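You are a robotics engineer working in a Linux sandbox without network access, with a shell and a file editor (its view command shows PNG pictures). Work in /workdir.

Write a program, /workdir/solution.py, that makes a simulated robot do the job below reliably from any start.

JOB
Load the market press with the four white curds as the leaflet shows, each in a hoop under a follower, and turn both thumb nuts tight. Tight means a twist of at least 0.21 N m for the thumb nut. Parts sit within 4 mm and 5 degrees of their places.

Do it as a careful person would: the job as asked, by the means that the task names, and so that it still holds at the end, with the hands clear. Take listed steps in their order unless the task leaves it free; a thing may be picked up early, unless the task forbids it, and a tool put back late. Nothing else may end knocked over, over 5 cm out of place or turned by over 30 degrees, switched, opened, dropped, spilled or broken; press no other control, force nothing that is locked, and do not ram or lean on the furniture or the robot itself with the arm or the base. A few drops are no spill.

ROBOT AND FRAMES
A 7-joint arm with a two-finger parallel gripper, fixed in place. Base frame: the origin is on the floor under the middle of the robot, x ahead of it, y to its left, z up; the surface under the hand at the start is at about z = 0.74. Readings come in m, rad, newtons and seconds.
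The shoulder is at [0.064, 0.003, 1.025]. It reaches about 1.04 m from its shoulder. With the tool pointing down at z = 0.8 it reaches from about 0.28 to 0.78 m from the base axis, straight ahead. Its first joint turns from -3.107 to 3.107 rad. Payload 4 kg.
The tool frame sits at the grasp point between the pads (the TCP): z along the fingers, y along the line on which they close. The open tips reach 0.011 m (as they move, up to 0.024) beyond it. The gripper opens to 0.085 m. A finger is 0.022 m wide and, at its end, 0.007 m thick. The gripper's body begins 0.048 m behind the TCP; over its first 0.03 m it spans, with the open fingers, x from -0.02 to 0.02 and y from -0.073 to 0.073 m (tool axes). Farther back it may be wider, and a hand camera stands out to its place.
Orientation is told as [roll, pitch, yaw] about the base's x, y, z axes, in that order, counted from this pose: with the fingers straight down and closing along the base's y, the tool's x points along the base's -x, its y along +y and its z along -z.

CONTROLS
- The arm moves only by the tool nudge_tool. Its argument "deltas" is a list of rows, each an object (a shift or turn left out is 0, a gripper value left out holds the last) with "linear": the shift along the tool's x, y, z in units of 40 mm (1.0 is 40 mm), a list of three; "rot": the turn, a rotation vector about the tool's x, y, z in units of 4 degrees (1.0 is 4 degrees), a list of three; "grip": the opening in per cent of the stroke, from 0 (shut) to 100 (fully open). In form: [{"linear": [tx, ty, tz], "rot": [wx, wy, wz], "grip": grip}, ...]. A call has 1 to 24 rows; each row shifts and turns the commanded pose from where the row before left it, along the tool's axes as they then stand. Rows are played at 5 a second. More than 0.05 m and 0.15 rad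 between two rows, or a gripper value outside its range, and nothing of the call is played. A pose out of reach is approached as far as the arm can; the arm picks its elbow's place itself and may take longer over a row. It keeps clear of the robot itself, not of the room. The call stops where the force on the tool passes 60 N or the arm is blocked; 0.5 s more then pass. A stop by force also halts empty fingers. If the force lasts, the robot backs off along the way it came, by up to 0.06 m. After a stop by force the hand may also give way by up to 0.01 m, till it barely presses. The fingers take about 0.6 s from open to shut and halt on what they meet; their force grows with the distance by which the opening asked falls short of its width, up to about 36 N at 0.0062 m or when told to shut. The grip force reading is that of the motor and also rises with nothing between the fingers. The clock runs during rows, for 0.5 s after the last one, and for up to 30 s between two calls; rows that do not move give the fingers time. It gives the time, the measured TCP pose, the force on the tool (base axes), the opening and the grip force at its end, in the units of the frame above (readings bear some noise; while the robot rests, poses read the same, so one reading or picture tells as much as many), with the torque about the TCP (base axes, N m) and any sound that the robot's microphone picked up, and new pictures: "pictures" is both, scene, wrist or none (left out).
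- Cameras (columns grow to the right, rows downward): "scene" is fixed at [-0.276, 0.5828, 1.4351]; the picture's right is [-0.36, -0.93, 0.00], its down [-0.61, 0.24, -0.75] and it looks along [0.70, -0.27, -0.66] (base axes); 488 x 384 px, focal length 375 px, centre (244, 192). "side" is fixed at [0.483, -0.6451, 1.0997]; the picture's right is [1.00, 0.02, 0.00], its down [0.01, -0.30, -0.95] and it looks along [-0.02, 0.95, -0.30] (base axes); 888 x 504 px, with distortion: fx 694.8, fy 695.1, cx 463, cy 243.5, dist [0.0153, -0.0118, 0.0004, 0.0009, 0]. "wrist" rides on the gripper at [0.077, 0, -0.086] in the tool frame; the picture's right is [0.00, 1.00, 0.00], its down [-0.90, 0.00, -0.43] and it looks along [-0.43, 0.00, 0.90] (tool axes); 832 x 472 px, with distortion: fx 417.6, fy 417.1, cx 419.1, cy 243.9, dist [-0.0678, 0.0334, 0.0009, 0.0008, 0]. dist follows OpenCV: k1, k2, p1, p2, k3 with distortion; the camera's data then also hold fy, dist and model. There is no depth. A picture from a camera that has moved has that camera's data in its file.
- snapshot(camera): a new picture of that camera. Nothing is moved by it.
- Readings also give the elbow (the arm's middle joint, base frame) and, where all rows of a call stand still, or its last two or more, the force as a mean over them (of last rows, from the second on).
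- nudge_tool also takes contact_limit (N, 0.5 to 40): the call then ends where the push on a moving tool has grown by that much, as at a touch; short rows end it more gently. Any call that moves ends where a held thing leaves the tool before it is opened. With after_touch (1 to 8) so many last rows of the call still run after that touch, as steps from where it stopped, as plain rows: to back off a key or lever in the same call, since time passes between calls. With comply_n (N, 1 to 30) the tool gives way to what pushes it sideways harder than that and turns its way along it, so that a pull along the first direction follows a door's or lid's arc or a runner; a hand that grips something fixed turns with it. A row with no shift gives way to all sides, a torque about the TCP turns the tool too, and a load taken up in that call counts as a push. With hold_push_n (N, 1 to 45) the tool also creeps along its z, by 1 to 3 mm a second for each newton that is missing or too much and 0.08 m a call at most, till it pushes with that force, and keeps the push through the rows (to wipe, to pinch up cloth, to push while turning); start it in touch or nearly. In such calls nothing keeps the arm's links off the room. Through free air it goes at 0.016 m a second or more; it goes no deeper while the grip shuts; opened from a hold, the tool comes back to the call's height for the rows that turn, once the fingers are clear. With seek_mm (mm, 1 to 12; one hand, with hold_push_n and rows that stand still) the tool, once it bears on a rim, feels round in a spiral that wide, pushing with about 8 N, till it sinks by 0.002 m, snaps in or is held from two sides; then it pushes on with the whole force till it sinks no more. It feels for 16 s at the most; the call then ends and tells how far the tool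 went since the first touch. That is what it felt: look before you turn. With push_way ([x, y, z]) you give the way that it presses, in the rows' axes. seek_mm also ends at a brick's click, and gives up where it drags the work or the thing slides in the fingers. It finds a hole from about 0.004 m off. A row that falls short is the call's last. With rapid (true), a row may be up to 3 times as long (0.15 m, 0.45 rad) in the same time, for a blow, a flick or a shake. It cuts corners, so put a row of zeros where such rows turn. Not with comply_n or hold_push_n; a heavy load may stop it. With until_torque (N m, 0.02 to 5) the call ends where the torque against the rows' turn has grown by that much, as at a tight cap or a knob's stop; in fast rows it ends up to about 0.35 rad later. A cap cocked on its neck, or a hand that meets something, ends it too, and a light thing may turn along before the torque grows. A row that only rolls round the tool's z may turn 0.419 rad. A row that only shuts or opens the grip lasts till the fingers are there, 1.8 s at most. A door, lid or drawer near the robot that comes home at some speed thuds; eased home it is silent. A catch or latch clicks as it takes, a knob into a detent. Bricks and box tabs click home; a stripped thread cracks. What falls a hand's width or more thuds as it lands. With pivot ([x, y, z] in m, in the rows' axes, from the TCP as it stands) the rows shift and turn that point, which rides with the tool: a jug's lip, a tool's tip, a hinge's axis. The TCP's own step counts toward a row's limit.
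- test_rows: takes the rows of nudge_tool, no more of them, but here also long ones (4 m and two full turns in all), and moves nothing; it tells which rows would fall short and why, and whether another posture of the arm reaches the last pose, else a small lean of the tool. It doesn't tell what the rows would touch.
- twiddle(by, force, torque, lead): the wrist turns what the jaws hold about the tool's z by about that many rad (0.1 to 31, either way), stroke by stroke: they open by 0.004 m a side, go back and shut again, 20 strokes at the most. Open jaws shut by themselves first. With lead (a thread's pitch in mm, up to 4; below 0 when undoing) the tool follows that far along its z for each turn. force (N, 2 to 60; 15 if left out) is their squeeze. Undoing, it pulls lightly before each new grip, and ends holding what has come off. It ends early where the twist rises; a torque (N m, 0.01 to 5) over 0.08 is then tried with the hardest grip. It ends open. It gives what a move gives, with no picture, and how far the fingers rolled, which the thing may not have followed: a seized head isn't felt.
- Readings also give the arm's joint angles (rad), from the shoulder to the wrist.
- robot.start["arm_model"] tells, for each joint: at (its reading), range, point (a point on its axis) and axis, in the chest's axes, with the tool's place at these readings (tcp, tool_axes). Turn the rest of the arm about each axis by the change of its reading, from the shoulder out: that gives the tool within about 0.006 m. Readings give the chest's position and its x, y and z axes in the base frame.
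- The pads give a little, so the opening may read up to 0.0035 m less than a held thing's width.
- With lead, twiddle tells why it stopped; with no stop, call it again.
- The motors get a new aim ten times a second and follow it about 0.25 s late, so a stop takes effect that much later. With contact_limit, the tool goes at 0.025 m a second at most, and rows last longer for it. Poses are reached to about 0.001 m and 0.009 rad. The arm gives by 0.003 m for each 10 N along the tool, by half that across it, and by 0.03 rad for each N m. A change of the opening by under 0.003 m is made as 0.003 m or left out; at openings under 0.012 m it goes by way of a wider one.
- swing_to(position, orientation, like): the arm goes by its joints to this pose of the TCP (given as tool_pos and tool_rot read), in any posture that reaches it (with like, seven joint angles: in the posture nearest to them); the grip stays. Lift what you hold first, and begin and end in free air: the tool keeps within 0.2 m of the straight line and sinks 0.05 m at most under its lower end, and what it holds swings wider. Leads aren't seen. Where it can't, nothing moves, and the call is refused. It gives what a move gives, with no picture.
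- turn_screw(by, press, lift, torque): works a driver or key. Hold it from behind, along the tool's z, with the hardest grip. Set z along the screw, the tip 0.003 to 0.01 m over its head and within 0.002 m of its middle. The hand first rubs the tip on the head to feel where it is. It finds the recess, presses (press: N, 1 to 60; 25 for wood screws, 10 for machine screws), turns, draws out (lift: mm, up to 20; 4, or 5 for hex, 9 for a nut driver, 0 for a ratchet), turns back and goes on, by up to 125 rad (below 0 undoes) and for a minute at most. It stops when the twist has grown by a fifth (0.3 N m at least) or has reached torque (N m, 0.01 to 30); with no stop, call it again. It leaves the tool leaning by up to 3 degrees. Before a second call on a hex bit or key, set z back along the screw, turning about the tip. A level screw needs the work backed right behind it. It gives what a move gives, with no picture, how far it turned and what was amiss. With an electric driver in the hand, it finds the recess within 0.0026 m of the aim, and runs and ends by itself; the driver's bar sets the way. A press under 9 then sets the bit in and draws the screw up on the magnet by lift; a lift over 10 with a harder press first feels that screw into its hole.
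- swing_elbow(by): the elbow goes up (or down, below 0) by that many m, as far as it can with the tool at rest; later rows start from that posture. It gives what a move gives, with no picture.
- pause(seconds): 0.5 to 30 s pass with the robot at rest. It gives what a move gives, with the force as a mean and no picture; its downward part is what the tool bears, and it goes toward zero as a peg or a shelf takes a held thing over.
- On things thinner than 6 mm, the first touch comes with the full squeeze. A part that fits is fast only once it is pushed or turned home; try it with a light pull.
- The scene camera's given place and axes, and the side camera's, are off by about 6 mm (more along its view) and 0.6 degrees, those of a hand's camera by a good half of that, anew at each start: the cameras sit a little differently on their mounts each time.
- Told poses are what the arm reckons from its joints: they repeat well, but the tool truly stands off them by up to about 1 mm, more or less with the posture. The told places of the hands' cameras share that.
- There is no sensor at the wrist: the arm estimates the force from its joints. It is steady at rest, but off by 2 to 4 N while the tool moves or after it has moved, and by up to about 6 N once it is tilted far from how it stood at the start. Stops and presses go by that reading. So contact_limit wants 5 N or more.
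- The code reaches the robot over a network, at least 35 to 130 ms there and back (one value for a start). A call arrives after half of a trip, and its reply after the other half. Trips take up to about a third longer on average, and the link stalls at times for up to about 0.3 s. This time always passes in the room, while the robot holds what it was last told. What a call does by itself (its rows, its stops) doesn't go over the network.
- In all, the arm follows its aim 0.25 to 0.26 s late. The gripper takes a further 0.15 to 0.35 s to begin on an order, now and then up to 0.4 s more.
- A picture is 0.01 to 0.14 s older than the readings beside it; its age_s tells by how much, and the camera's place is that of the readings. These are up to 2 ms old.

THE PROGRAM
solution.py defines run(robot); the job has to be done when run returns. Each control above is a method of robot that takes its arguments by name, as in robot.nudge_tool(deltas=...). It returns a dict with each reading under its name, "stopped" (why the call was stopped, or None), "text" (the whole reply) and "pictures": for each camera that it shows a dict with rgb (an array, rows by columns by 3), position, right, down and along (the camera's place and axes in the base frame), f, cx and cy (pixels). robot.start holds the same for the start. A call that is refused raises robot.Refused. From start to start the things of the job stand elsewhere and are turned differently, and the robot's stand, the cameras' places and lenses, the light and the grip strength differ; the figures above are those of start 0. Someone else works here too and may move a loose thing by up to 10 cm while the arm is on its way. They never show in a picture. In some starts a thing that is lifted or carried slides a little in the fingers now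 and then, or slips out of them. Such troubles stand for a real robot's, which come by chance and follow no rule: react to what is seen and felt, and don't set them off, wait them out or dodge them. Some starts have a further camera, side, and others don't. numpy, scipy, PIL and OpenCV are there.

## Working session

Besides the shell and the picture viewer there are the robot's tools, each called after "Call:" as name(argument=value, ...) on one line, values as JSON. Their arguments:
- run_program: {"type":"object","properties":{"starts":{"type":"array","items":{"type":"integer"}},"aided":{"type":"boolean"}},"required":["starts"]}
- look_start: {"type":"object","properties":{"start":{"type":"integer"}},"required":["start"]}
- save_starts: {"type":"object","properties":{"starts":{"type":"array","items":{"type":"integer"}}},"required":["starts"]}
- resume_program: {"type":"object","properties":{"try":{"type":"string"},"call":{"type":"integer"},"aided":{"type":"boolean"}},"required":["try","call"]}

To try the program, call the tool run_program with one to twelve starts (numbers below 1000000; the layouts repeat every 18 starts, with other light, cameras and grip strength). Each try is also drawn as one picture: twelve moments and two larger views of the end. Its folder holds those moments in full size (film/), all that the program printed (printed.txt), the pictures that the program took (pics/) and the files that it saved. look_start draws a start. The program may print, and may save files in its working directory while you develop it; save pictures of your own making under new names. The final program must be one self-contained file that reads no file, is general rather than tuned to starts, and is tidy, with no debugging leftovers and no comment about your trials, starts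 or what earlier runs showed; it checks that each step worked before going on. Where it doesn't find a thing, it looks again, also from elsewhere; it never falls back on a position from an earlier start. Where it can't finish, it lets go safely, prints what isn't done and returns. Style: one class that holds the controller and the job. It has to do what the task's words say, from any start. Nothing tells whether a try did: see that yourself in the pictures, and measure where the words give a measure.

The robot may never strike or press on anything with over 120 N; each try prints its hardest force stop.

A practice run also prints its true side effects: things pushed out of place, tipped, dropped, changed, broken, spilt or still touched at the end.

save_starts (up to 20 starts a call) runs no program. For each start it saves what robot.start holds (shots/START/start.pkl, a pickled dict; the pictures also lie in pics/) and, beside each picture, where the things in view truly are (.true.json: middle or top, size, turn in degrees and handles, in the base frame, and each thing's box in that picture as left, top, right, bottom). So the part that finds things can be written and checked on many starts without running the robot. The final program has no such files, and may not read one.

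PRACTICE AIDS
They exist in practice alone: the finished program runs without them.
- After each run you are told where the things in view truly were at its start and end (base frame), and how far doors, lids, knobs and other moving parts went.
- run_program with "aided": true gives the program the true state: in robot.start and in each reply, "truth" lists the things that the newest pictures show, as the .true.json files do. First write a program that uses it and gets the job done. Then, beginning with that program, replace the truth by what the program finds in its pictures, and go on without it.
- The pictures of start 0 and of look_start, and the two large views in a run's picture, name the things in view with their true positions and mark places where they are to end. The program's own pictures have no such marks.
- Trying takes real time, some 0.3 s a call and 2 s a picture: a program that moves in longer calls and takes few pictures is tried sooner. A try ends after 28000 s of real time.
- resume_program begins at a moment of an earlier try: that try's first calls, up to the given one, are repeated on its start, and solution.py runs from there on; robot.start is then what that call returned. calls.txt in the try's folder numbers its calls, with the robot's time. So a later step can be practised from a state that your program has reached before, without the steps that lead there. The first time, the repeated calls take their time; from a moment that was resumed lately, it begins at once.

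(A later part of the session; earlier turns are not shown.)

```bash
cd /workdir && cat src/00_head.py src/60_job.py 2>/dev/null | head -700 || ls src
```

```text
"""Loads the market press as its leaflet shows and tightens both thumb nuts.

All lengths are in metres and all angles in radians. A pose is a pair (position, rotation matrix).
"""
import contextlib
import itertools
from types import SimpleNamespace as Record

import cv2
import numpy as np
from scipy.optimize import least_squares
from scipy.spatial.transform import Rotation

UP = np.array([0.0, 0.0, 1.0])
TOOL_DOWN = np.diag([-1.0, 1.0, -1.0])
STROKE = 0.085
CAMERA_PLACE, CAMERA_PITCH = np.array([0.0768, 0.0, -0.087]), np.radians(25.5)
SAFE_HEIGHT = 1.04
VANTAGES = (0.0, 0.48, -0.3), (0.3, 0.42, -0.1), (-0.3, 0.52, -0.45)
NUT_HOLD, NUT_OPEN = 0.018, 0.044
SWEEP = 4.0
FIRM = 25.0



# ---------------------------------------------------------------- the job

class MarketPress:
    """Moves the arm, keeps track of the things on the table, and builds the press step by step.

    A step that goes wrong raises RuntimeError; the hand then gets clear and the step is tried anew.
    """

    def __init__(self, robot):
        self.robot, self.arm = robot, measure_arm(robot.start)
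        self.camera = Record(correction=(np.zeros(3), np.eye(3)), table=np.ones(3), margin=41)
        self.steps, self.built, self.loose = leaflet_steps(), [], []
        self.stand = self.leaflet = self.held = None
        self.taken, self.catches, self.grip_rate = False, 0, 4000.0
        self.overview, self.vantages = [], itertools.cycle(VANTAGES)
        self.note(robot.start)
        self.aim = self.pose

    # ------------------------------------------------------------ moving and looking

    def note(self, reply):
        self.reply, self.gap = reply, reply["finger_gap"]
        self.pose = np.array(reply["tool_pos"]), Rotation.from_euler("xyz", reply["tool_rot"]).as_matrix() @ TOOL_DOWN

    def follow(self, poses, **options):
        """Goes through the poses and tells whether the last one was reached."""
        for first in range(0, len(poses), 24):
            rows = []
            for pose in poses[first:first + 24]:
                shift, turn = compose(invert(self.aim), pose)
                rows.append({"linear": (shift / 0.04).tolist(), "rot": (np.degrees(spin_of(turn)) / 4).tolist()})
                self.aim = pose
            self.note(self.robot.nudge_tool(deltas=rows, **options))
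            astray = (np.linalg.norm(self.pose[0] - self.aim[0]) > 0.008
                      or np.linalg.norm(spin_of(self.pose[1] @ self.aim[1].T)) > 0.05)
            if self.reply["stopped"] or astray:
                self.say("halt", self.reply["stopped"], self.change(self.pose, self.aim), self.reply["ft_force"], self.gap)  #D
                self.aim = self.pose
                if self.held and "left the tool" in (self.reply["stopped"] or ""):
                    raise RuntimeError(f"the {self.held.shape.name} slipped in the fingers")
                return False
        return True

    def move(self, poses, **options):
        if not self.follow(poses, **options):
            raise RuntimeError(f"the arm did not get through ({self.reply['stopped'] or 'out of reach'})")

    def feel(self, goal, step=0.005, limit=8):
        """Goes straight to the goal, slowly, and stops at a touch; tells whether the way was free."""
        return self.follow(straight(self.aim, goal, step), contact_limit=limit)

    def grip(self, opening, rest=2):
        """Sets the opening, rests for so many rows, and learns how the squeeze grows with the opening asked."""
        self.note(self.robot.nudge_tool(deltas=[{"grip": float(np.clip(100 * opening / STROKE, 0, 100))}] + [{}] * rest))
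        self.say("grip", round(opening, 4), self.gap, self.reply["grasp_force"])  #D
        if 5 < self.reply["grasp_force"] < 20 and self.gap - opening > 0.002:
            self.grip_rate = self.reply["grasp_force"] / (self.gap - opening)

    def swing(self, goal):
        """Goes to the goal by the joints, which also brings the elbow up; tells whether there was a way."""
        turn = Rotation.from_matrix(goal[1] @ TOOL_DOWN).as_euler("xyz")
        try:
            self.note(self.robot.swing_to(position=goal[0].tolist(), orientation=turn.tolist(),
                                          like=posture(self.arm, goal).tolist()))
        except self.robot.Refused:
            self.say("swing refused")  #D
            return False
        self.aim = self.pose
        return True

    def roll(self, angle, step=0.22, **options):
        """Rolls the hand clockwise, as seen from above."""
        count = int(abs(angle) / step) + 1
        self.move([(self.aim[0], self.aim[1] @ spin(angle * share * UP)) for share in np.arange(1, count + 1) / count],
                  **options)

    def travel(self, goal):
        """Goes up, over everything, and down to the goal."""
        points = skins([thing for thing in (self.stand, self.leaflet) if thing]) if self.stand else np.zeros((0, 3))
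        for height in SAFE_HEIGHT + np.array([0, 0.03, 0.06, 0.1]):
            start, end = raised(self.arm, self.aim, height), raised(self.arm, goal, height)
            cruise = arc(self.arm, start, end)
            if min(self.room(tool, points) for tool in cruise) > 0.02:
                break
        self.move(straight(self.aim, start) + cruise + straight(end, goal))

    def room(self, tool, points):
        """How near the hand and what it holds come to the points."""
        room = distance(tool, hand_boxes(self.gap), points)
        if self.held:
            half = self.held.shape.half
            room = min(room, distance(compose(tool, self.held.grip), np.array([[-half, half]]), points))
        return room

    def snap(self):
        self.note(self.robot.pause(seconds=0.5))
        return self.robot.snapshot(camera="wrist")["pictures"]["wrist"]

    def look(self):
        """A view from where the hand is; later moves count from the pose that it tells."""
        view = make_view(self.snap(), self.gap, self.camera)
        self.aim = view.tool
        return view

    def gaze(self, target, side, yaw=0.0, height=SAFE_HEIGHT):
        """A pose from which the camera sees the target clear of the fingers, so far to one side of the picture."""
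        heading, radius = to_polar(self.arm, (target, TOOL_DOWN))[:2]
        for lean in np.arange(0, 0.8, 0.1):
            rot = from_polar(self.arm, [heading, radius, 0, yaw, 0, lean * np.sign(0.45 - radius)])[1]
            sight, eye = rot @ (-0.33, side, 1), rot @ CAMERA_PLACE
            pose = target - eye + sight * (height + eye[2] - target[2]) / sight[2], rot
            if leeway(self.arm, pose) > 0.1:
                break
        return raised(self.arm, pose, height)

    def look_from(self, pose):
        self.travel(pose)
        return self.look()

    # ------------------------------------------------------------ finding things

    def overview_poses(self):
        """Poses that show the whole table between them; from one call to the next they differ."""
        aside, radius, lean = next(self.vantages)
        headings = [-0.6, 0.05, 0.7, 1.35][::1 if to_polar(self.arm, self.aim)[0] < 0.4 else -1]
        return [from_polar(self.arm, [heading + aside, radius, 1.17, 0, 0, lean]) for heading in headings]

    def survey(self):
        """Looks over the whole table and round the stand, and learns from it how the camera sits."""
        def views_from(poses):
            for pose in poses:
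                self.travel(pose)
                shots.append((self.snap(), self.gap))
            return [make_view(*shot, self.camera) for shot in shots]

        shots, poses = [], self.overview_poses()
        self.move(straight(self.aim, shifted(self.aim, (1.1 - self.aim[0][2]) * UP)))
        if not any(self.swing(pose) for pose in poses):
            self.roll(self.reply["joint angles"][6])
        self.camera.table = table_colour(views_from(poses))
        stand = white_thing(views_from([]), STAND)
        self.camera.correction = camera_correction(
            views_from(self.gaze(stand.pose[0] + 0.08 * UP, 0, yaw, 1.1) for yaw in (-1.9, -0.6, 0.6, 1.9)))
        self.camera.margin = 7
        self.overview = views_from([])
        self.stand, self.leaflet = stand, white_thing(self.overview, LEAFLET)
        self.check_stand(self.overview[4:])
        self.update(self.overview, self.stand.pose[0], 0.7)

    def check_stand(self, views):
        """Measures the stand anew by its rods and its tray. If it is gone, seeks it and raises RuntimeError."""
        pose, score = fit_stand([covered(view, self.built + self.in_hand(view)) for view in views], self.stand.pose)
        self.say("stand", self.change(pose, self.stand.pose), round(score, 2))  #D
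        if score > 0.55:
            return self.shift_stand(pose)
        views = [self.look_from(pose) for pose in self.overview_poses()]
        pose, score = fit_stand(views, white_thing(views, STAND).pose)
        self.say("sought", self.change(pose, self.stand.pose), round(score, 2), round(support(views, STAND, self.stand.pose), 2))  #D
        if score > support(views, STAND, self.stand.pose) + 0.15:
            self.shift_stand(twin(STAND, pose, self.stand.pose[1]))
        raise RuntimeError("the stand had to be sought anew")

    def shift_stand(self, pose):
        """Takes this as the stand's pose; what is built on the stand goes along."""
        change = compose(pose, invert(self.stand.pose))
        for thing in self.built + [self.stand]:
            thing.pose = compose(change, thing.pose)

    def in_hand(self, view):
        return [Record(shape=self.held.shape, pose=compose(view.tool, self.held.grip))] if self.held else []

    def update(self, views, middle, radius):
        """Replaces what is known of the loose parts within radius of middle by what the views show."""
        found = [thing for thing in scan(views, middle, radius)
                 if not any(overlap(part, thing) for part in self.built)]
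        for thing in found:
            thing.tried = sum((other.tried for other in self.loose if apart(other.pose, thing.pose)[0] < 0.01), [])
        self.loose = found + [thing for thing in self.loose if np.linalg.norm((thing.pose[0] - middle)[:2]) > radius - 0.01
                              and not any(overlap(other, thing) for other in found)]
        self.show(found)  #D

    def obstacles(self, besides=None):
        return skins([thing for thing in self.loose + self.built + [self.stand, self.leaflet] if thing is not besides])

    def look_round(self):
        """Looks over the whole table anew."""
        self.update([self.look_from(pose) for pose in self.overview_poses()], self.stand.pose[0], 0.7)

    def look_at(self, target):
        """Two views of the target from above."""
        poses = sorted((self.gaze(target, side) for side in (-0.33, 0.33)),
                       key=lambda pose: np.linalg.norm(pose[0] - self.aim[0]))
        self.travel(poses[0])
        if abs(self.reply["joint angles"][2]) > 0.25 and not self.held:
            self.swing(poses[0])
        return [self.look(), self.look_from(poses[1])]

    def find(self, step):
        """The loose part that is easiest to use for this step as it lies now, and two views that show it."""
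        def effort(thing):
            grasp = self.grasp_for(step, thing, self.overview, thing.tried)
            return (grasp.cost if grasp else 20) + 60 * max(0.7 - thing.score, 0) + 2 * len(thing.tried)

        for _ in range(5):
            known = [thing for thing in self.loose if thing.shape is step.shape]
            if not known:
                self.look_round()
                continue
            guess = (min(known, key=effort) if known[1:] else known[0]).pose[0]
            views = self.look_at(guess)
            self.update(views, guess, 0.15)
            for thing in self.loose:
                if thing.shape is step.shape and np.linalg.norm(thing.pose[0] - guess) < 0.03:
                    return thing, views
        raise RuntimeError(f"no {step.shape.name} was found")

    # ------------------------------------------------------------ picking up

    def seat(self, step):
        """Where the step's part belongs, going by the part or the rods that guide it."""
        pose = compose(self.stand.pose, (step.place, np.eye(3)))
        if step.guide is None:
            return pose
        guide, aside = self.built[step.guide].pose, step.place - self.steps[step.guide].place
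        along = guide[1][:, 0] * np.sign(guide[1][:, 0] @ pose[1][:, 0])
        return np.r_[(guide[0] + aside[0] * along)[:2], pose[0][2]], pose[1]

    def release_for(self, step, hold, besides=None):
        return plan_release(self.arm, step.shape, hold, self.seat(step), TABLE + step.mouth, self.obstacles(besides))

    def grasp_for(self, step, thing, views, failed):
        """The best grasp, counting what it costs to put the part in place with it, or else to take it anew."""
        costs = {}

        def onward(hold):
            if id(hold) not in costs:
                release = self.release_for(step, hold, thing)
                costs[id(hold)] = release.cost if release else 4.0
            return costs[id(hold)]

        return plan_grasp(self.arm, thing, self.obstacles(thing), floor_map(views, thing.pose[0]), onward, failed)

    def approach(self, step, thing, views):
        """Brings the open hand close to the thing and looks at it from there; gives the grasp."""
        shape, far, failed = thing.shape, views, thing.tried
        for agreement in (0.07, 0.09, 0.13):
            grasp = self.grasp_for(step, thing, far, failed)
            if grasp is None:
                raise RuntimeError(f"the hand does not get at the {shape.name}")
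            thing.tried = failed + [grasp.tool]
            self.say("grasp", shape.name, round(grasp.cost, 2), round(grasp.room, 4), grasp.opening, to_polar(self.arm, grasp.tool), grasp.hold[0], spin_of(TOOL_DOWN @ grasp.hold[1]))  #D
            self.travel(grasp.start)
            self.grip(grasp.opening)
            views = [self.look()] + views
            seen = identify(views, shape, thing.pose[0], yaw_of(thing.pose[1]), thing.pose)
            pose, planned = twin(shape, seen.pose, thing.pose[1]), thing.pose
            self.say("close", self.change(pose, thing.pose), round(seen.score, 2), round(support(views[:1], shape, pose), 2))  #D
            if support(views[:1], shape, pose) < 0.45 or apart(pose, planned)[0] > 0.012:
                raise RuntimeError(f"the {shape.name} is not where it was")
            thing.pose = pose
            if apart(pose, planned)[1] < agreement:
                grasp.tool, grasp.start = (compose(pose, compose(invert(planned), tool)) for tool in (grasp.tool, grasp.start))
                return grasp
        raise RuntimeError(f"the {shape.name} could not be made out")

    def pick(self, step, thing, views):
        """Takes the thing, which the views show, and lifts it."""
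        shape = step.shape
        grasp = self.approach(step, thing, views)
< truncated lines 295-342 >
...p = grip

    # ------------------------------------------------------------ putting in place

    def check_guide(self, step, views):
        """Measures anew what the step's part has to find."""
        if step.guide is None:
            return self.check_stand(views)
        guide = self.built[step.guide]
        others = [thing for thing in self.built + [self.stand] if thing is not guide]
        views = [covered(view, others + self.in_hand(view)) for view in views]
        model = PLANK_TOP if guide.shape is PLANK else guide.shape
        pose = fit(views, model, guide.pose, (0.003, 0.003, 0.0003, 0.003, 0.003, 0.015), (8, 5, 3, 3))
        score = support(views, model, pose)
        self.say("guide", self.change(pose, guide.pose), round(score, 2))  #D
        if score < 0.35:
            self.check_stand(self.look_at(self.stand.pose[0] + 0.1 * UP))
            raise RuntimeError(f"the {guide.shape.name} in the press is not where it was")
        guide.pose = pose

    def line_up(self, step, release):
        """Brings the part just over its seat; gives the tool's pose for letting go."""
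        shape = step.shape
        self.say("release", round(release.cost, 2), round(release.room, 4), round(release.drop, 4), to_polar(self.arm, release.tool))  #D
        if step.guide is None:
            over, ahead = shifted(release.tool, (SAFE_HEIGHT - release.tool[0][2]) * UP), 0.0 if shape is NUT else 0.04
            spots = [compose(over, (np.array([ahead, side, -0.02]), np.eye(3))) for side in (-0.12, 0.12)]
            views = [self.look_from(raised(self.arm, spot, SAFE_HEIGHT)) for spot in spots]
        else:
            views = self.look_at(self.seat(step)[0])
        for rise in (0.02, 0.008, 0.008, 0.008, 0.008):
            self.check_grip(views[-1])
            self.check_guide(step, views)
            tool = self.tool_for(step, release)
            bottom = self.seat(step)[0][2] + release.drop - shape.half[2] - HUB * (shape is NUT)
            hover = shifted(tool, (TABLE + step.mouth + rise - bottom) * UP)
            self.say("error", self.change(hover, self.aim))  #D
            if apart(hover, self.aim)[0] < 0.002 and apart(hover, self.aim)[1] < 0.03:
                self.move(straight(self.aim, hover))
                return tool
            over = raised(self.arm, hover, self.aim[0][2])
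            if rise > 0.01:
                self.travel(over)
            self.move(straight(self.aim, over) + straight(over, hover, 0.03))
            views.append(self.look())
        raise RuntimeError(f"the {shape.name} could not be lined up")

    def tool_for(self, step, release):
        """The tool pose, next to the planned one, that has the part as it is now held upright over its seat.

        A part that keeps catching is tried a little to one side and another.
        """
        seat = twin(step.shape, self.seat(step), release.tool[1] @ self.held.grip[1])
        aside = spin(2.4 * self.catches * UP)[:, 0] * (0.0008 if self.catches > 1 else 0)
        return compose(shifted(seat, release.drop * UP + aside), invert(self.held.grip))

    def let_go(self):
        """Opens the fingers a little and draws the hand up."""
        width, self.held = 2 * self.held.shape.half[1], None
        self.grip(width + 0.012)
        self.rise()

    def rise(self):
        """Draws the open hand up from round a part."""
        clear = shifted(self.aim, 0.02 * UP)
        self.move(straight(self.aim, clear, 0.01) + straight(clear, raised(self.arm, clear, clear[0][2] + 0.02), 0.01))

    def put(self, step):
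        """Lowers the held part onto its seat and lets go of it."""
        shape = step.shape
        release = self.release_for(step, invert(self.held.grip))
        if release is None:
            self.set_aside()
            raise RuntimeError(f"the {shape.name} had to be set down for a new hold")
        tool = self.line_up(step, release)
        free = self.feel(tool)
        self.say("lowered", free, self.change(self.pose, tool), self.reply["ft_force"])  #D
        view = self.look()
        self.check_grip(view, jolted=False)
        miss = compose(view.tool, self.held.grip)[0] - self.seat(step)[0] - release.drop * UP
        self.say("miss", miss * 1000)  #D
        if miss[2] > 0.0035:
            self.catches += 1
            raise RuntimeError(f"the {shape.name} caught on its way down")
        if not shape.is_round and np.linalg.norm(miss[:2]) > 0.0007:
            self.feel(shifted(self.aim, -miss * (1, 1, 0)))
        self.let_go()
        if not self.accept(step, [self.look(), self.look_from(raised(self.arm, self.aim, SAFE_HEIGHT))]):
            raise RuntimeError(f"the {shape.name} does not sit in its place")

    def accept(self, step, views):
        """Counts the step as done if the views show its part in its place."""
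        seat, inside = self.seat(step), step.shape is CURD
        model = CURD_TOP if inside else step.shape
        others = [thing for thing in self.built + [self.stand] if not (inside and thing is self.built[step.guide])]
        views = [covered(view, others) for view in views]
        pose = fit(views, model, seat, (0.005, 0.005, 0.003, 0.1, 0.1, 0.05), (8, 5, 3, 3))
        score, (shift, turn) = support(views, model, pose), apart(twin(model, pose, seat[1]), seat)
        self.say("placed", self.change(pose, seat), round(score, 2))  #D
        if score < (0.62 if inside else 0.48) or shift > 0.004 or turn > 0.085:
            return False
        self.built.append(Record(shape=step.shape, pose=(np.r_[pose[0][:2], seat[0][2]], seat[1])))
        self.taken, self.catches = False, 0
        return True

    def stray(self, step, views):
        """The step's part if it has come to rest on the press a little off its seat, else None."""
        seat, views = self.seat(step), [covered(view, self.built + [self.stand]) for view in views]
        rises = np.arange(0.003, step.mouth - step.place[2] + step.shape.half[2] + 0.008, 0.008)
        best = max((refine(views, step.shape, shifted(seat, offset), (10, 7, 5, 3, 3))
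                    for rise in rises for offset in ring(0.004, rise, 5)), key=lambda thing: thing.score)
        self.say("stray", self.change(best.pose, seat), round(best.score, 2))  #D
        return best if best.score > 0.6 else None

    def set_aside(self):
        """Stands the held part upright on a free spot of the table, or else where it was taken from."""
        shape, points, best = self.held.shape, self.obstacles(), None
        for seat in free_spots(self.overview, shape, points, self.aim[0]) + [self.held.origin]:
            release = plan_release(self.arm, shape, invert(self.held.grip), seat, None, points)
            if release and (best is None or release.cost < best.cost):
                best, place = release, seat
            if best and best.cost < 0.5:
                break
        if best is None:
            raise RuntimeError(f"there is no room to set the {shape.name} down")
        self.travel(shifted(best.tool, 0.04 * UP))
        self.feel(best.tool)
        self.let_go()
        self.loose.append(Record(shape=shape, pose=place, score=1.0, tried=[]))
        self.taken = False

    # ------------------------------------------------------------ the thumb nuts

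    def round_nut(self, nut, yaw):
        """The tool's pose on the nut's axis, with the fingertips beside its head."""
        polar = to_polar(self.arm, (nut.pose[0] + NUT_HOLD * UP, TOOL_DOWN))
        return from_polar(self.arm, [*polar[:3], yaw, 0, 0])

    def centre_on(self, nut):
        """Measures the nut from two sides and brings the open hand round it, ready for a stroke."""
        tool = self.round_nut(nut, 0.2)
        if abs(self.reply["joint angles"][2]) > 0.6:
            self.travel(raised(self.arm, tool, SAFE_HEIGHT + 0.04))
            self.swing(self.aim)
        if apart(self.aim, tool)[0] < 0.01:
            self.move(arc(self.arm, self.aim, tool))
        else:
            self.travel(shifted(tool, 0.022 * UP))
            self.grip(NUT_OPEN)
            if not self.feel(tool):
                raise RuntimeError("the hand met something on its way to the thumb nut")
        views = [self.look()]
        self.move(arc(self.arm, self.aim, self.round_nut(nut, SWEEP / 2)))
        views.append(self.look())
        pose = fit(views, NUT, nut.pose, (0.003, 0.003, 0.005, 0.003, 0.003, 0.01), (20, 12, 8, 5, 3, 3))
        self.say("nut", pose[0] * 1000, self.change(pose, nut.pose), round(support(views, NUT, pose), 2), self.reply["joint angles"])  #D
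        if support(views, NUT, pose) < 0.4:
            raise RuntimeError("the thumb nut is not on its rod")
        nut.pose = pose
        tool = self.round_nut(nut, SWEEP / 2)
        for _ in range(2):
            self.say("centre", self.change(self.aim, tool))  #D
            if np.linalg.norm((self.aim[0] - tool[0])[:2]) < 0.0007:
                break
            self.move(straight(self.aim, tool))
            self.look()

    def pinch_nut(self, force):
        self.grip(2 * NUT.half[1] - 0.0015 - force / self.grip_rate)
        if not self.gripping(NUT) or self.reply["grasp_force"] < 3:
            raise RuntimeError("the fingers did not shut on the thumb nut")

    def run_down(self, nut):
        """Starts a nut on its thread and turns it down until it is just short of the bar."""
        bar = next(part for part in self.built if part.shape is BAR)
        lowest = bar.pose[0][2] + BAR.half[2] + HUB + NUT.half[2] + 0.0005
        loose = TABLE + self.steps[-1].place[2] - 0.0015
        for _ in range(8):
            self.centre_on(nut)
            height = nut.pose[0][2]
            left = 2 * np.pi * (height - lowest) / PITCH
            strokes = min(int(np.ceil(left / SWEEP)), 4)
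            for stroke in range(strokes):
                if stroke:
                    self.roll(-min(left / strokes, SWEEP))
                pressed = height > loose and stroke == 0
                self.pinch_nut(20 if pressed else 12)
                self.roll(min(left / strokes, SWEEP), **({"step": 0.14, "hold_push_n": 5} if pressed else {}))
                self.grip(NUT_OPEN)
            if left < 4 * SWEEP:
                return self.rise()
        raise RuntimeError("the thumb nut does not go down its thread")

    def twist(self, nut):
        """Turns a nut on with a firm grip, an eighth of a turn at a time; tells for each whether the nut stayed.

        A nut stays only when it is so tight that the fingers slip over its corners, which takes some 0.4 N m.
        """
        self.centre_on(nut)
        self.pinch_nut(FIRM)
        angle, stayed = head_angle(self.look(), nut.pose), []
        while len(stayed) < 5 and stayed[-2:] != [True, True]:
            self.roll(np.pi / 4)
            before, angle = angle, head_angle(self.look(), nut.pose)
            stayed.append(abs(wrap(12 * (angle - before))) < 12 * 0.1)
            self.say("turned", np.round(np.degrees(before - angle) % 30, 1), self.reply["ft_torque"][2], self.gap, self.reply["grasp_force"])  #D
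        self.grip(NUT_OPEN)
        self.rise()
        return stayed

    def tighten(self):
        """Runs both nuts down, then tightens them in turns, so that the bar stays level, until both stay tight."""
        nuts, tight = self.built[-2:], 0
        for nut in nuts[::-1]:
            self.insist(3, self.run_down, nut)
        for nut in nuts * 10:
            stayed = self.insist(3, self.twist, nut)
            tight = tight + 1 if all(stayed[-2:]) else 0
            if tight >= (3 if all(stayed) else 5):
                return
        raise RuntimeError("the thumb nuts keep turning")

    # ------------------------------------------------------------ the whole job

    def get_clear(self):
        """Takes the hand up from where a step broke off, with the part if it still has it."""
        if self.held:
            self.check_grip(self.look())
        elif self.aim[0][2] < SAFE_HEIGHT - 0.03:
            if len(self.built) == len(self.steps):
                self.grip(NUT_OPEN)
            self.move(straight(self.aim, shifted(self.aim, -0.05 * self.aim[1][:, 2]), 0.015))
        self.move(straight(self.aim, raised(self.arm, self.aim, SAFE_HEIGHT), 0.02))

    def insist(self, attempts, work, *arguments):
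        """Does the work; after a mishap the hand gets clear and begins it anew."""
        for attempt in range(attempts):
            try:
                if attempt:
                    self.get_clear()
                return work(*arguments)
            except (RuntimeError, self.robot.Refused) as mishap:
                self.say("MISHAP", mishap)  #D
                if attempt == attempts - 1:
                    raise
                print(f"Trying again: {mishap}.")

    def build(self, step):
        """Gets one part into its place, also one that is in the hand already or has left it."""
        if self.taken and not self.held:
            views = self.look_at(self.seat(step)[0])
            if self.accept(step, views):
                return
            stray = self.stray(step, views)
            if stray:
                self.pick(step, stray, views)
            else:
                self.look_round()
                self.taken = False
        if not self.held:
            self.pick(step, *self.find(step))
        self.put(step)

    def inspect(self):
        """Looks over the table a last time, which also takes the hand clear: no part may have left the press."""
        self.look_round()
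        for thing in self.loose:
            if thing.score > 0.8:
                raise RuntimeError(f"a {thing.shape.name} lies outside the press")

    def withdraw(self):
        """Sets down what the hand holds and takes the hand up."""
        self.get_clear()
        if self.held:
            self.set_aside()
            self.get_clear()

    def run(self):
        tight = False
        try:
            if not self.stand:  #D
                self.insist(3, self.survey)  #D
            self.insist(3, self.survey)  #F
            for step in self.steps:  #F
            for step in self.steps[len(self.built):]:  #D
                self.mark()  #D
                self.insist(10, self.build, step)
            self.mark()  #D
            self.tighten()
            tight = True
            self.mark()  #D
            self.insist(2, self.inspect)
            print("The press is loaded and both thumb nuts are tight.")
        except (RuntimeError, ValueError, self.robot.Refused) as reason:
            self.say("GAVE UP", traceback.format_exc())  #D
            left = [f"put in a {step.shape.name}" for step in self.steps[len(self.built):]]
            left += [] if tight else ["tighten the thumb nuts"]
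            print(f"Stopped: {reason}. Not done: {', '.join(left) or 'pass the last check'}.")
            with contextlib.suppress(RuntimeError, self.robot.Refused):
                self.insist(3, self.withdraw)


def run(robot):
    MarketPress(robot).run()
```

```bash
cd /workdir && sed -n 268,325p src/60_job.py; python3 cl.py 023 | head -80; cat cl.py
```

```text
    def pick(self, step, thing, views):
        """Takes the thing, which the views show, and lifts it."""
        shape = step.shape
        grasp = self.approach(step, thing, views)
        self.move(straight(self.aim, grasp.start))
        if not self.feel(grasp.tool):
            raise RuntimeError(f"the hand met something on its way to the {shape.name}")
        planned = compose(grasp.tool, invert(grasp.hold))
        view = self.look()
        pose = fit([view], shape, planned, (0.003, 0.003, 0.001, 0.02, 0.02, 0.02), (20, 12, 8, 5, 3, 3))
        self.say("between", self.change(pose, planned), round(support([view], shape, pose), 2))  #D
        if support([view], shape, pose) < 0.4 or apart(pose, planned)[0] > 0.004:
            raise RuntimeError(f"the {shape.name} is not between the fingers")
        self.shut_on(shape)
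        if not self.gripping(shape):
            self.grip(grasp.opening)
            raise RuntimeError(f"the fingers did not shut on the {shape.name}")
        view = self.look()
        slack = (0.003, 0.003, 0.00005 if shape.is_round else 0.001, 0.03, 0.03, 0.03)
        pose = fit([view], as_held(shape, self.gap), (np.r_[pose[0][:2], planned[0][2]], pose[1]), slack, (12, 8, 5, 3, 3))
        self.say("shut", self.change(compose(invert(view.tool), pose), invert(grasp.hold)), round(support([view], as_held(shape, self.gap), pose), 2))  #D
        self.loose = [other for other in self.loose if other is not thing]
        self.held, self.taken = Record(shape=shape, grip=compose(invert(view.tool), pose), origin=pose), True
        self.move(straight(self.aim, shifted(self.aim, 0.05 * UP), 0.01))
        self.check_grip(self.look())

    def shut_on(self, shape):
        """Shuts the fingers on a part; on a curd in small steps, so that they do not overshoot."""
        goal = 2 * shape.half[1] - shape.squeeze
        if shape is not CURD:
            return self.grip(goal)
        for openings in ((goal + 0.0052, goal + 0.003, goal), (goal - 0.003,)):
            for opening in openings:
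                self.grip(opening, rest=0)
            self.note(self.robot.pause(seconds=1.5))
            self.say("settled", self.gap, self.reply["grasp_force"])  #D
            if self.reply["grasp_force"] > 0.7:
                return

    def gripping(self, shape):
        """Whether the opening is that of fingers which hold such a part."""
        return -(0.009 if shape is CURD else min(0.6 * shape.squeeze, 0.0045)) < self.gap - 2 * shape.half[1] < 0.003

    def check_grip(self, view, jolted=True):
        """Measures how the part sits in the hand."""
        shape = self.held.shape
        grip, score = track(covered(view, self.built), as_held(shape, self.gap), self.held.grip, jolted)
        self.say("in hand", self.change(grip, self.held.grip), round(score, 2), grip[0] * 1000, self.gap, self.reply["grasp_force"])  #D
        if not self.gripping(shape) or shape is CURD and score < (0.35 if self.reply["grasp_force"] > 0.5 else 0.5):
            self.held = None
            raise RuntimeError(f"the {shape.name} slipped out of the fingers")
        self.held.grip = grip

    # ------------------------------------------------------------ putting in place

    def check_guide(self, step, views):
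        """Measures anew what the step's part has to find."""
        if step.guide is None:
  s3: G 47.3/0.1 44.4/0.4 42.0/1.6 S42.0/1.1 p50 h42.0/1.8 h42.0/1.5 h42.0/1.7 h42.0/1.0 h42.0/2.0
  s4: G 47.5/0.0 44.9/0.8 41.5/1.8 S41.5/2.2 p63 h41.5/2.3 h41.5/1.4 h41.5/1.5 h41.5/1.2 h41.5/1.5
  s10: G 47.5/0.0 44.9/0.3 42.4/1.5 S42.4/1.0 p151 h42.0/1.3 h42.0/0.9 h42.0/1.2 h42.0/1.1 h42.0/1.5
  s11: G 47.3/0.2 44.4/1.1 42.0/1.8 S42.0/2.0 p164 h42.0/1.5 h42.0/1.4 h42.0/1.4 h42.0/1.1 h42.0/1.5
^^ 023_start22 plank force [30.5]
  s3: G 46.6/0.1 46.6/0.0 42.5/1.1 S42.5/1.2 p50 h42.5/1.3 h42.5/0.9 h42.5/0.9 h42.5/1.3 h42.5/1.1
  s4: G 47.4/0.2 44.4/0.8 42.5/2.2 S42.5/1.6 p63 h42.2/1.4 h42.2/1.4 h42.2/1.3 h42.2/1.6 h42.2/1.6
  s10: G 47.4/0.0 44.4/0.8 42.2/1.3 S42.2/2.0 p149 h42.2/1.2 h42.2/1.4 h42.2/1.5 h42.2/1.2 h42.2/1.2
  s11: G 46.6/0.0 46.6/0.2 42.5/1.9 S42.5/1.2 p162 h42.5/0.8 h42.5/1.6 h42.5/1.3 h42.5/1.5 h42.5/1.3
^^ 023_start24 plank force [30.3]
  s3: G 47.2/0.1 44.6/1.1 41.9/2.0 S41.9/1.8 p50 h41.9/1.0 h41.9/1.4 h41.9/1.3 h41.9/1.5 h41.9/1.4
  s4: G 46.9/0.0 46.9/0.0 42.2/1.7 S42.2/1.6 p63 h42.2/1.2 h42.2/2.0 h42.2/0.8 h42.2/1.0 h42.2/1.3
  s10: G 47.5/0.1 44.9/0.6 41.6/2.2 S41.6/2.0 p149 h41.6/1.0 h41.6/1.5 h41.6/1.6 h41.6/1.3 h41.6/1.2
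  s11: G 47.2/0.0 44.9/0.5 42.2/2.1 S42.2/1.2 p162 h42.2/1.0 h42.2/1.2 h42.2/1.2 h42.2/1.5 h42.2/0.7
^^ 023_start28 plank force [27.9]
  s3: G 47.6/0.0 44.9/1.1 41.2/2.2 S41.2/2.1 p50 h41.2/1.9 h41.2/1.5 h41.2/2.1 h41.2/2.2 h41.2/1.6
  s4: G 47.2/0.0 44.5/0.8 41.2/2.0 S41.2/2.1 p63 h40.8/2.6 h41.2/1.7 h40.8/1.9 h40.8/1.7 h40.8/2.4
  s10: G 47.2/0.0 44.9/0.4 42.8/0.1 S42.8/0.3 p141 40.4/0.1 S36.8/2.5 p141 G 47.6/0.2 44.9/0.5 40.8/2.5 S40.8/2.6 p145 h40.8/2.9 h40.8/3.2 h40.8/2.0 h40.8/2.4 h40.4/1.9
^^ 023_start30 plank force [39.5]
  s3: G 47.2/0.0 44.3/0.6 42.5/1.4 S42.5/1.5 p50 h42.5/1.4 h42.5/0.8 h42.5/1.5 h42.5/1.9 h42.5/1.2
  s4: G 47.2/0.0 44.3/1.0 42.1/2.4 S42.1/2.1 p63 h42.1/2.0 h42.1/1.4 h42.1/1.2 h42.1/0.6 h42.1/1.7
  s10: G 47.5/0.0 44.6/0.2 41.8/2.3 S41.8/2.4 p149 h41.8/1.8 h41.8/1.8 h41.8/1.7 h41.8/1.5 h41.8/1.9
  s11: G 47.5/0.0 44.6/0.4 41.8/1.9 S41.8/1.7 p162 h41.8/1.7 h41.8/1.4 h41.8/1.6 h41.8/1.1 h41.8/1.6
^^ 023_start31 plank force [25.7]
  s3: G 47.1/0.1 45.0/0.9 42.5/2.1 S42.5/1.6 p50 h42.5/1.2 h42.5/1.7 h42.5/1.2 h42.5/1.0 h42.5/1.4
  s4: G 47.1/0.0 44.3/1.1 41.8/2.0 S41.8/1.6 p63 h41.8/1.7 h41.8/2.0 h41.8/1.3 h41.8/1.8 h41.8/1.3
  s10: G 47.1/0.1 45.0/0.1 42.5/1.1 S42.5/1.5 p162 h42.5/1.2 h41.8/1.3 h41.8/1.4 h41.8/1.9 h41.8/1.4 h41.8/1.2
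  s11: G 47.1/0.1 44.3/0.8 41.8/1.2 S41.8/0.9 p176 h41.8/1.5 h41.8/1.3 h41.8/1.2 h41.8/1.2 h41.8/1.7
^^ 023_start33 plank force [27.7]
  s3: G 46.7/0.0 44.5/0.7 42.9/1.7 S42.9/0.6 p50 36.0/13.3 S39.2/2.5 p50 h39.2/2.0 h39.2/2.4 h39.2/1.9 LEFT39.2 h39.2/2.3 h39.2/2.4 h39.2/2.2 h39.2/2.7 h39.2/2.0
  s4: G 47.2/0.0 44.5/0.3 49.9/2.8 S42.4/0.4 p67 48.3/0.2 S39.7/1.2 p67 LEFT39.7 h39.7/0.9 h39.7/0.8 h39.7/1.1 h39.7/1.5 h39.7/1.2
  s10: G 47.7/0.0 45.1/0.7 37.1/8.9 S42.9/1.5 p145 LEFT42.9 h42.9/1.0 h42.9/1.3 h42.9/1.0 h42.9/1.2 h42.9/1.1
  s11: G 47.7/0.0 44.8/0.5 42.9/0.6 S42.9/1.3 p158 h42.4/0.6 h42.4/1.4 h42.4/0.8 h42.4/1.3 h42.4/0.8 h42.4/0.8
^^ 023_start35 plank force [21.5]
  s3: G 47.5/0.1 44.9/0.4 43.7/2.3 S42.0/0.4 p50 35.2/14.8 S39.6/1.1 p50 LEFT39.6 h39.6/0.3 h39.6/1.0 h39.6/0.9 h39.6/0.9 h39.6/0.4
  s4: G 47.5/0.0 44.9/0.3 42.8/2.0 S42.4/1.3 p63 h42.4/1.6 h42.4/0.9 h42.4/1.9 h42.4/0.8 h42.4/0.7
  s10: G 47.3/0.0 44.9/0.4 42.8/1.1 S42.4/1.4 p141 h42.4/1.1 h42.4/0.8 h42.4/0.8 h42.4/1.2 h42.4/1.2
  s11: G 47.3/0.1 44.9/0.8 41.5/2.0 S41.5/2.0 p154 h41.5/1.7 h41.5/2.2 h41.5/1.5 h41.5/0.9 h41.5/1.8
^^ 023_start36 plank force [26.1]
  s3: G 47.3/0.0 44.5/0.4 41.5/1.5 S42.2/2.1 p55 h41.5/1.9 h41.5/1.8 h41.5/1.4 h41.5/1.9 h41.5/1.6
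  s4: G 47.6/0.0 44.9/0.4 41.1/2.4 S41.5/2.6 p68 h41.1/1.8 h41.1/2.5 h41.1/2.0 h41.1/1.8 h41.1/1.3
  s10: G 47.3/0.0 44.5/0.5 42.2/1.8 S42.2/2.0 p154 h42.2/1.4 h42.2/1.4 h42.2/1.9 h42.2/1.3 h42.2/1.6
  s11: G 47.6/0.0 44.9/0.6 42.8/0.1 S43.2/0.1 p167 38.1/3.9 S38.1/3.0 p167 h38.1/3.4 h38.1/3.4 h38.1/3.0 h38.1/3.0 h38.1/3.4
^^ 023_start37 plank force [40.6]
  s3: G 47.2/0.0 44.5/0.5 42.8/0.8 S42.8/1.2 p50 h42.8/0.9 h42.8/1.0 h42.8/0.8 h42.8/0.8 h42.8/1.2
  s4: G 47.5/0.0 45.2/0.3 42.5/0.9 S41.9/0.3 p63 34.7/12.6 S40.0/1.3 p63 LEFT39.6 h39.6/0.6 h39.6/0.6 h39.6/0.6 h39.6/1.0 h39.6/0.7
  s10: G 47.2/0.1 44.5/0.6 43.6/1.5 S42.5/1.2 p141 h42.5/1.0 h42.5/1.0 h42.5/1.1 h42.5/0.9 h42.5/0.9
  s11: G 47.2/0.0 44.8/0.6 41.6/1.9 S41.6/1.3 p154 h41.6/1.1 h41.6/2.0 h41.6/1.7 h41.6/1.6 h41.6/2.1
^^ 023_start38 plank force [23.4]
  s3: G 47.2/0.0 44.5/0.7 41.9/1.3 S41.9/1.6 p50 h41.9/1.4 h41.9/1.2 h41.9/1.5 h41.9/1.4 h41.9/1.6
  s4: G 46.8/0.0 46.8/0.0 42.5/1.5 S42.5/1.6 p63 h42.5/1.5 LEFT42.5 h42.5/0.9 h42.5/1.5 h42.5/1.5 h42.5/1.0 h42.5/1.0
  s10: G G 46.8/0.0 44.5/0.5 41.9/1.8 S41.6/1.8 p153 h41.6/1.3 h41.6/1.0 h41.6/2.0 h41.6/1.3 h41.6/1.6
  s11: G 47.5/0.1 44.8/0.0 42.5/1.7 S42.5/1.7 p166 h42.5/1.7 h42.5/1.6 h42.5/1.2 h42.5/1.0 h42.5/1.3
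^^ 023_start43 plank force [31.6]
  s3: G 47.5/0.1 45.2/0.4 38.8/0.0 S42.6/0.8 p53 h42.6/0.6 h42.6/0.7 h42.6/1.4 h42.6/1.2 h42.6/0.8
  s4: G 47.5/0.1 44.8/0.7 48.6/2.8 S42.2/1.2 p66 h42.2/1.3 h42.2/1.0 h42.2/0.7 h42.2/0.9 h42.2/1.2
  s10: G 46.7/0.0 46.7/0.1 42.6/2.2 S42.6/1.7 p144 h42.6/0.9 h42.6/1.4 h42.6/1.5 h42.6/0.9 h42.6/1.4
  s11: G 47.1/0.1 44.8/0.9 42.2/1.9 S42.2/1.3 p157 h42.2/1.0 h42.2/1.7 h42.2/1.3 h42.2/1.0 h42.2/0.9
^^ 023_start52 plank force [31.8]
import sys,glob,re
for d in sorted(glob.glob(f'runs/{sys.argv[1]}*')):
    L=open(d+'/log.txt').read().splitlines(); on=False; out=''; rate=[]
    for l in L:
        w=l.split()
        if '] grip' in l and w[3]=='0.044' and float(w[5])>5 and not rate: rate=[float(w[5])]
        if '] pic' in l: n=w[3]
        if '==== step' in l:
            if out: print(' ',out)
            on=int(w[4]) in (3,4,10,11); out=''
            if on: out='s'+w[4]+':'
        if not on: continue
        if '] grasp' in l: out+=' G'
        if '] grip' in l and float(w[3])<0.05: out+=' %.1f/%.1f'%(float(w[4])*1000,float(w[5]))
        if '] settled' in l: out+=' S%.1f/%.1f p%s'%(float(w[3])*1000,float(w[4]),n)
        if '] in hand' in l: out+=' h%.1f/%.1f'%(float(w[-2])*1000,float(w[-1]))
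        if 'halt' in l and 'left' in l: out+=' LEFT%.1f'%(float(w[-1])*1000)
    print('^^',d[5:],'plank force',rate)
```

```bash
cd /workdir && cat e_mix.py; cat dev.py; python3 cl.py 022 | head -60
```

```text
def width_of(v,pose):
    best=[]
    for sy in np.arange(0.86,1.01,0.02):
        sh=as_held(CURD,0.046*sy); p=fit([v],sh,pose,(0.003,0.003,0.001,0.01,0.01,0.01),(12,8,5,3,3)); mm,ww=edge_offsets(v,sh,contour(v,sh,p),3)
        best.append((((1-np.minimum(mm**2,2)/2)*ww).sum(),sy))
    return max(best)[1]
def curd_test(job,k):
    job.survey(); job.mark()
    step=job.steps[3]; job.built=[]; done=[]
    step=Record(**{**vars(step),'guide':None})
    job.release_for=lambda *a: Record(cost=0)
    ways=[('A',[[47.5,44.5,41.5]]),('B1',[[47.5,44.5,41.5,42.8]]),('B2',[[47.5],[45.3],[42.3]]),('B3',[[46.5,44.3,41.3,41.9]])]
    for name,calls in ways[k:]+ways[:k]:
        job.loose=[t for t in job.loose if not any(np.linalg.norm(t.pose[0]-d)<0.03 for d in done)]
        for attempt in range(3):
            try:
                thing,views=job.find(step); grasp=job.approach(step,thing,views); break
            except RuntimeError: pass
        done.append(thing.pose[0])
        job.move(straight(job.aim,grasp.start)); job.feel(grasp.tool)
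        pose=compose(grasp.tool,invert(grasp.hold)); out=[]
        for n in range(80):
            for rows in calls:
                t0=job.reply['time_s']; job.note(job.robot.nudge_tool(deltas=[{'grip':0.1*a/STROKE} for a in rows]))
            g,f,d=job.gap,job.reply['grasp_force'],job.reply['time_s']-t0
            job.note(job.robot.nudge_tool(deltas=[{},{},{}]))
            out.append('%.1f/%.1f/%.1f'%(g*1000,f,d)+('>%.1f'%(job.gap*1000) if abs(job.gap-g)>0.0005 else ''))
            job.note(job.robot.nudge_tool(deltas=[{'grip':68}]))
            if n%8==7:
                w=width_of(job.look(),pose); out.append('[%.0f]'%(100*w))
                if w<0.97: break
        job.say('RESULT',name,'t%.0f'%np.degrees(tilt_of(pose[1])),' '.join(out))
        job.move(straight(job.aim,grasp.start))
def stair(job,nut):
    job.centre_on(nut); job.grip(0.018); job.look(); out=['%.2f'%job.reply['ft_torque'][2]]
    for i in range(14):
        job.follow([(job.aim[0],job.aim[1]@spin(0.05*UP))]); out.append('%.2f'%job.reply['ft_torque'][2])
        if i==4: job.look()
    job.say('STAIR',*out,job.gap); job.look(); job.grip(0.044); job.say('open',job.reply['ft_torque']); job.rise()
def EXPERIMENT(job):
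    global TIGHT
    import re
    job.say(os.getcwd()); n=int(re.findall(r'\d+',os.getcwd())[-1])
    if n in CURD_STARTS: return curd_test(job,n%4)
    job.run()
    for nut in job.built[-2:]: stair(job,nut)
    if n%2==0:
        TIGHT=0.8
        for nut in job.built[-2:]: job.centre_on(nut); job.turn_nut(nut,3.0); job.rise()
        for nut in job.built[-2:]: stair(job,nut)
CURD_STARTS=(18,19,20,21,25,27)

# ================================================================ dev layer
import pickle, time, traceback, base64, os
np.set_printoptions(suppress=True, linewidth=200, precision=3)
SHAPES = {s.name: s for s in (PLANK, BAR, HOOP, CURD, FOLLOWER, NUT, STAND, LEAFLET)}
class Spy:
    def __init__(self, robot): self._r = robot; self.calls = 0; self.start = robot.start; self.Refused = robot.Refused; self.truth = robot.start.get('truth')
    def __getattr__(self, name):
        f = getattr(self._r, name)
        def call(**k):
            r = f(**k); self.calls += 1
            if r.get('truth'): self.truth = r['truth']
            return r
        return call
def pack(t): return None if t is None else {**vars(t), 'shape': t.shape.name}
def unpack(d): return None if d is None else Record(**{**d, 'shape': SHAPES[d['shape']]})
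class Dev(MarketPress):
    def __init__(self, robot):
        self.log = open('log.txt', 'w'); self.n = 0; self.t0 = time.time(); self.tag = ''
        super().__init__(Spy(robot))
    def say(self, *a): print('[%d %.0fs]' % (self.robot.calls, self.reply['time_s']), *a, file=self.log, flush=True)
    def change(self, a, b): return '%s %s' % (np.round((a[0] - b[0]) * 1000, 1), np.round(np.degrees(spin_of(a[1] @ b[1].T)), 1))
    def show(self, things):
        self.say('seen', '; '.join('%s %s t%.0f %.2f' % (t.shape.name, np.round(t.pose[0] * 1000).astype(int), np.degrees(tilt_of(t.pose[1])), t.score) for t in things))
    def state(self):
        return dict(camera=vars(self.camera), built=[pack(t) for t in self.built], loose=[pack(t) for t in self.loose], stand=pack(self.stand), leaflet=pack(self.leaflet), held=pack(self.held), aim=self.aim, calls=self.robot.calls)
    def restore(self, d):
        self.camera = Record(**d['camera']); self.built = [unpack(t) for t in d['built']]; self.loose = [unpack(t) for t in d['loose']]
        self.stand, self.leaflet, self.held, self.aim = unpack(d['stand']), unpack(d['leaflet']), unpack(d['held']), d['aim']
        self.robot.calls = d['calls']
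        self.overview = [make_view({**p, 'rgb': cv2.imdecode(p['png'], 1)}, p['gap'], self.camera) for p in d.get('overview', [])]
    def mark(self):
        self.say('==== step', len(self.built), 'real %.0f' % (time.time() - self.t0))
        pickle.dump(self.state(), open('state_%d.pkl' % self.robot.calls, 'wb'))
    def snap(self):
        pic = super().snap(); d = dict(pic)
        d['png'] = cv2.imencode('.png', np.asarray(d.pop('rgb'), np.uint8))[1]
        d.update(gap=self.gap, state=self.state(), truth=self.robot.truth, who=[f.name for f in traceback.extract_stack()[-6:-1]])
        pickle.dump(d, open('pic_%03d.pkl' % self.n, 'wb')); self.say('pic', self.n); self.n += 1
        return pic
def run(robot):
    job = Dev(robot)
    try:
        if STATE: job.restore(pickle.loads(base64.b64decode(STATE)))
        EXPERIMENT(job)
    except Exception:
        job.say(traceback.format_exc()); print(traceback.format_exc().splitlines()[-1])
    job.say('end real %.0f' % (time.time() - job.t0))
def EXPERIMENT(job):
    job.run()
  s3: G 46.9/0.1 46.9/0.0 42.2/1.8 S42.2/1.4 p48 h42.2/1.0 h42.2/1.5 h42.2/1.2 h42.2/1.0 h42.2/1.4
  s4: G 47.2/0.1 44.6/0.4 42.2/1.5 S41.9/1.0 p60 h41.9/1.7 h41.9/1.6 h41.9/1.4 h41.9/1.5 h41.9/1.4
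^^ 022_start10 plank force [31.0]
  s3: G 47.5/0.0 44.9/0.2 42.2/1.7 S42.2/1.3 p48 h42.2/0.5 h42.2/1.0 h42.2/0.9 h42.2/1.0 h42.2/0.8
  s4: G 47.2/0.1 44.9/1.3 41.9/1.2 S41.9/1.6 p60 h41.9/1.2 h41.9/1.6 h41.9/1.4 h41.9/1.3 h41.9/1.1
  s10: G 46.9/0.0 46.9/0.1 42.2/1.6 S42.2/1.2 p133 h42.2/1.2 h42.2/1.2 h42.2/1.0 h42.2/1.0 h42.2/1.3
  s11: G 47.2/0.0 44.9/0.5 42.2/1.4 S42.2/1.6 p145 h42.2/1.4 h42.2/1.4 h42.2/0.8 h42.2/1.2 h42.2/1.6
^^ 022_start11 plank force [27.4]
^^ 022_start13 plank force [30.8]
  s3: G 47.2/0.1 44.6/1.5 42.2/2.1 S42.2/1.7 p61 h41.9/1.3 h41.9/2.0 h41.9/1.7 h41.9/1.5 h41.9/1.2
  s4: G 46.9/0.2 44.6/1.1 42.2/1.8 S42.2/1.6 p73 h41.9/1.3 h41.9/1.2 h41.9/1.4 h41.9/1.6 h41.9/1.3
  s10: G 47.2/0.0 44.6/1.1 42.2/1.7 S42.2/1.3 p146 h41.9/1.3 h41.9/1.2 h41.9/1.2 h41.9/1.4 h41.9/1.1
  s11: G 47.2/0.0 44.6/1.0 42.2/2.6 S42.2/2.1 p158 h42.2/1.5 h42.2/1.5 h42.2/1.9 h42.2/2.0 h42.2/1.6
^^ 022_start14 plank force [21.4]
  s3: G 47.3/0.0 44.3/0.8 42.1/1.6 S42.1/2.3 p48 h42.1/1.6 h42.1/1.8 h42.1/1.3 h42.1/1.7 h42.1/1.3
  s4: G 47.5/0.0 44.8/0.3 41.6/1.9 S41.6/1.5 p60 h41.6/1.3 h41.6/1.6 h41.6/1.7 h41.6/1.8 h41.6/1.5
^^ 022_start15 plank force [35.4]
^^ 022_start17 plank force [20.3]
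  s3: G 47.2/0.1 44.4/0.7 42.0/2.3 S42.0/2.0 p48 h42.0/1.4 h42.0/1.4 h42.0/1.5 h42.0/1.8 h42.0/1.8
  s4: G 47.6/0.1 45.2/0.4 42.4/1.8 S42.4/1.4 p60 h42.4/1.0 h42.4/1.4 h42.4/1.0 h42.4/0.5 h42.4/0.5
  s10: G 47.6/0.2 44.8/0.7 42.4/1.5 S42.4/1.0 p133 h42.4/1.1 h42.4/1.5 h42.4/1.5 h42.4/1.5 h42.4/1.3
^^ 022_start34 plank force [42.2]
  s3: G 47.6/0.0 44.8/0.4 41.6/1.9 S41.6/1.8 p48 h41.6/1.6 h41.6/1.4 h41.6/2.4 h41.6/1.7 h41.6/1.4
  s4: G 47.2/0.1 44.8/0.2 43.6/0.1 S41.2/1.4 p60 h41.2/1.3 h41.2/1.2 h41.2/1.0 h41.2/0.7 h41.2/1.0
  s10: G 46.8/0.0 46.8/0.0 42.4/1.7 S42.4/1.8 p133 h42.4/1.1 h42.4/1.1 h42.4/1.1 h42.4/1.3 h42.4/1.2
  s11: G 47.2/0.1 44.4/0.7 42.8/0.0 S42.4/0.9 p145 h42.4/0.8 h42.4/0.5 h42.4/0.9 h42.4/0.4 h42.4/0.1
^^ 022_start39 plank force [32.6]
  s3: G 46.8/0.1 46.8/0.0 42.4/1.4 S42.4/1.9 p48 h42.4/0.9 h42.4/1.1 h42.4/1.4 h42.4/1.7 h42.4/1.4
  s4: G 47.2/0.0 44.4/0.4 42.0/1.4 S42.0/1.3 p60 h42.0/0.8 LEFT42.0 h42.0/0.8 h42.0/1.3 h42.0/0.9 h42.0/0.8 h42.0/0.8
  s10: G 48.0/0.2 45.2/0.3 41.6/1.7 S42.0/2.5 p134 h41.6/1.4 h41.6/1.8 h41.6/1.2 h41.6/1.5 h41.6/1.5
  s11: G 47.6/0.0 44.8/0.2 41.6/1.9 S41.6/2.1 p146 h41.6/2.6 h41.6/1.4 h41.6/1.5 h41.6/2.2 h41.6/1.5
^^ 022_start4 plank force [32.5]
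  s3: G 47.6/0.2 44.9/0.7 42.8/1.4 S42.8/1.6 p48 h42.8/1.2 h42.8/1.5 h42.8/1.1 h42.8/0.7 h42.8/1.1
  s4: G 47.6/0.1 44.9/0.5 42.8/1.8 S42.8/2.2 p60 h42.8/0.9 h42.3/1.1 h42.8/1.6 h42.8/1.0 h42.3/1.7
  s10: G 47.6/0.1 44.9/0.4 42.8/1.9 S42.8/1.3 p133 h42.3/1.5 h42.3/1.0 h42.3/1.3 h42.3/2.1 h42.3/1.3
  s11: G 47.6/0.0 44.9/1.0 42.8/1.6 S42.3/1.0 p145 h42.3/1.2 h42.3/0.7 h42.3/0.5 h42.3/1.4 h42.3/0.8
^^ 022_start9 plank force [19.9]
```

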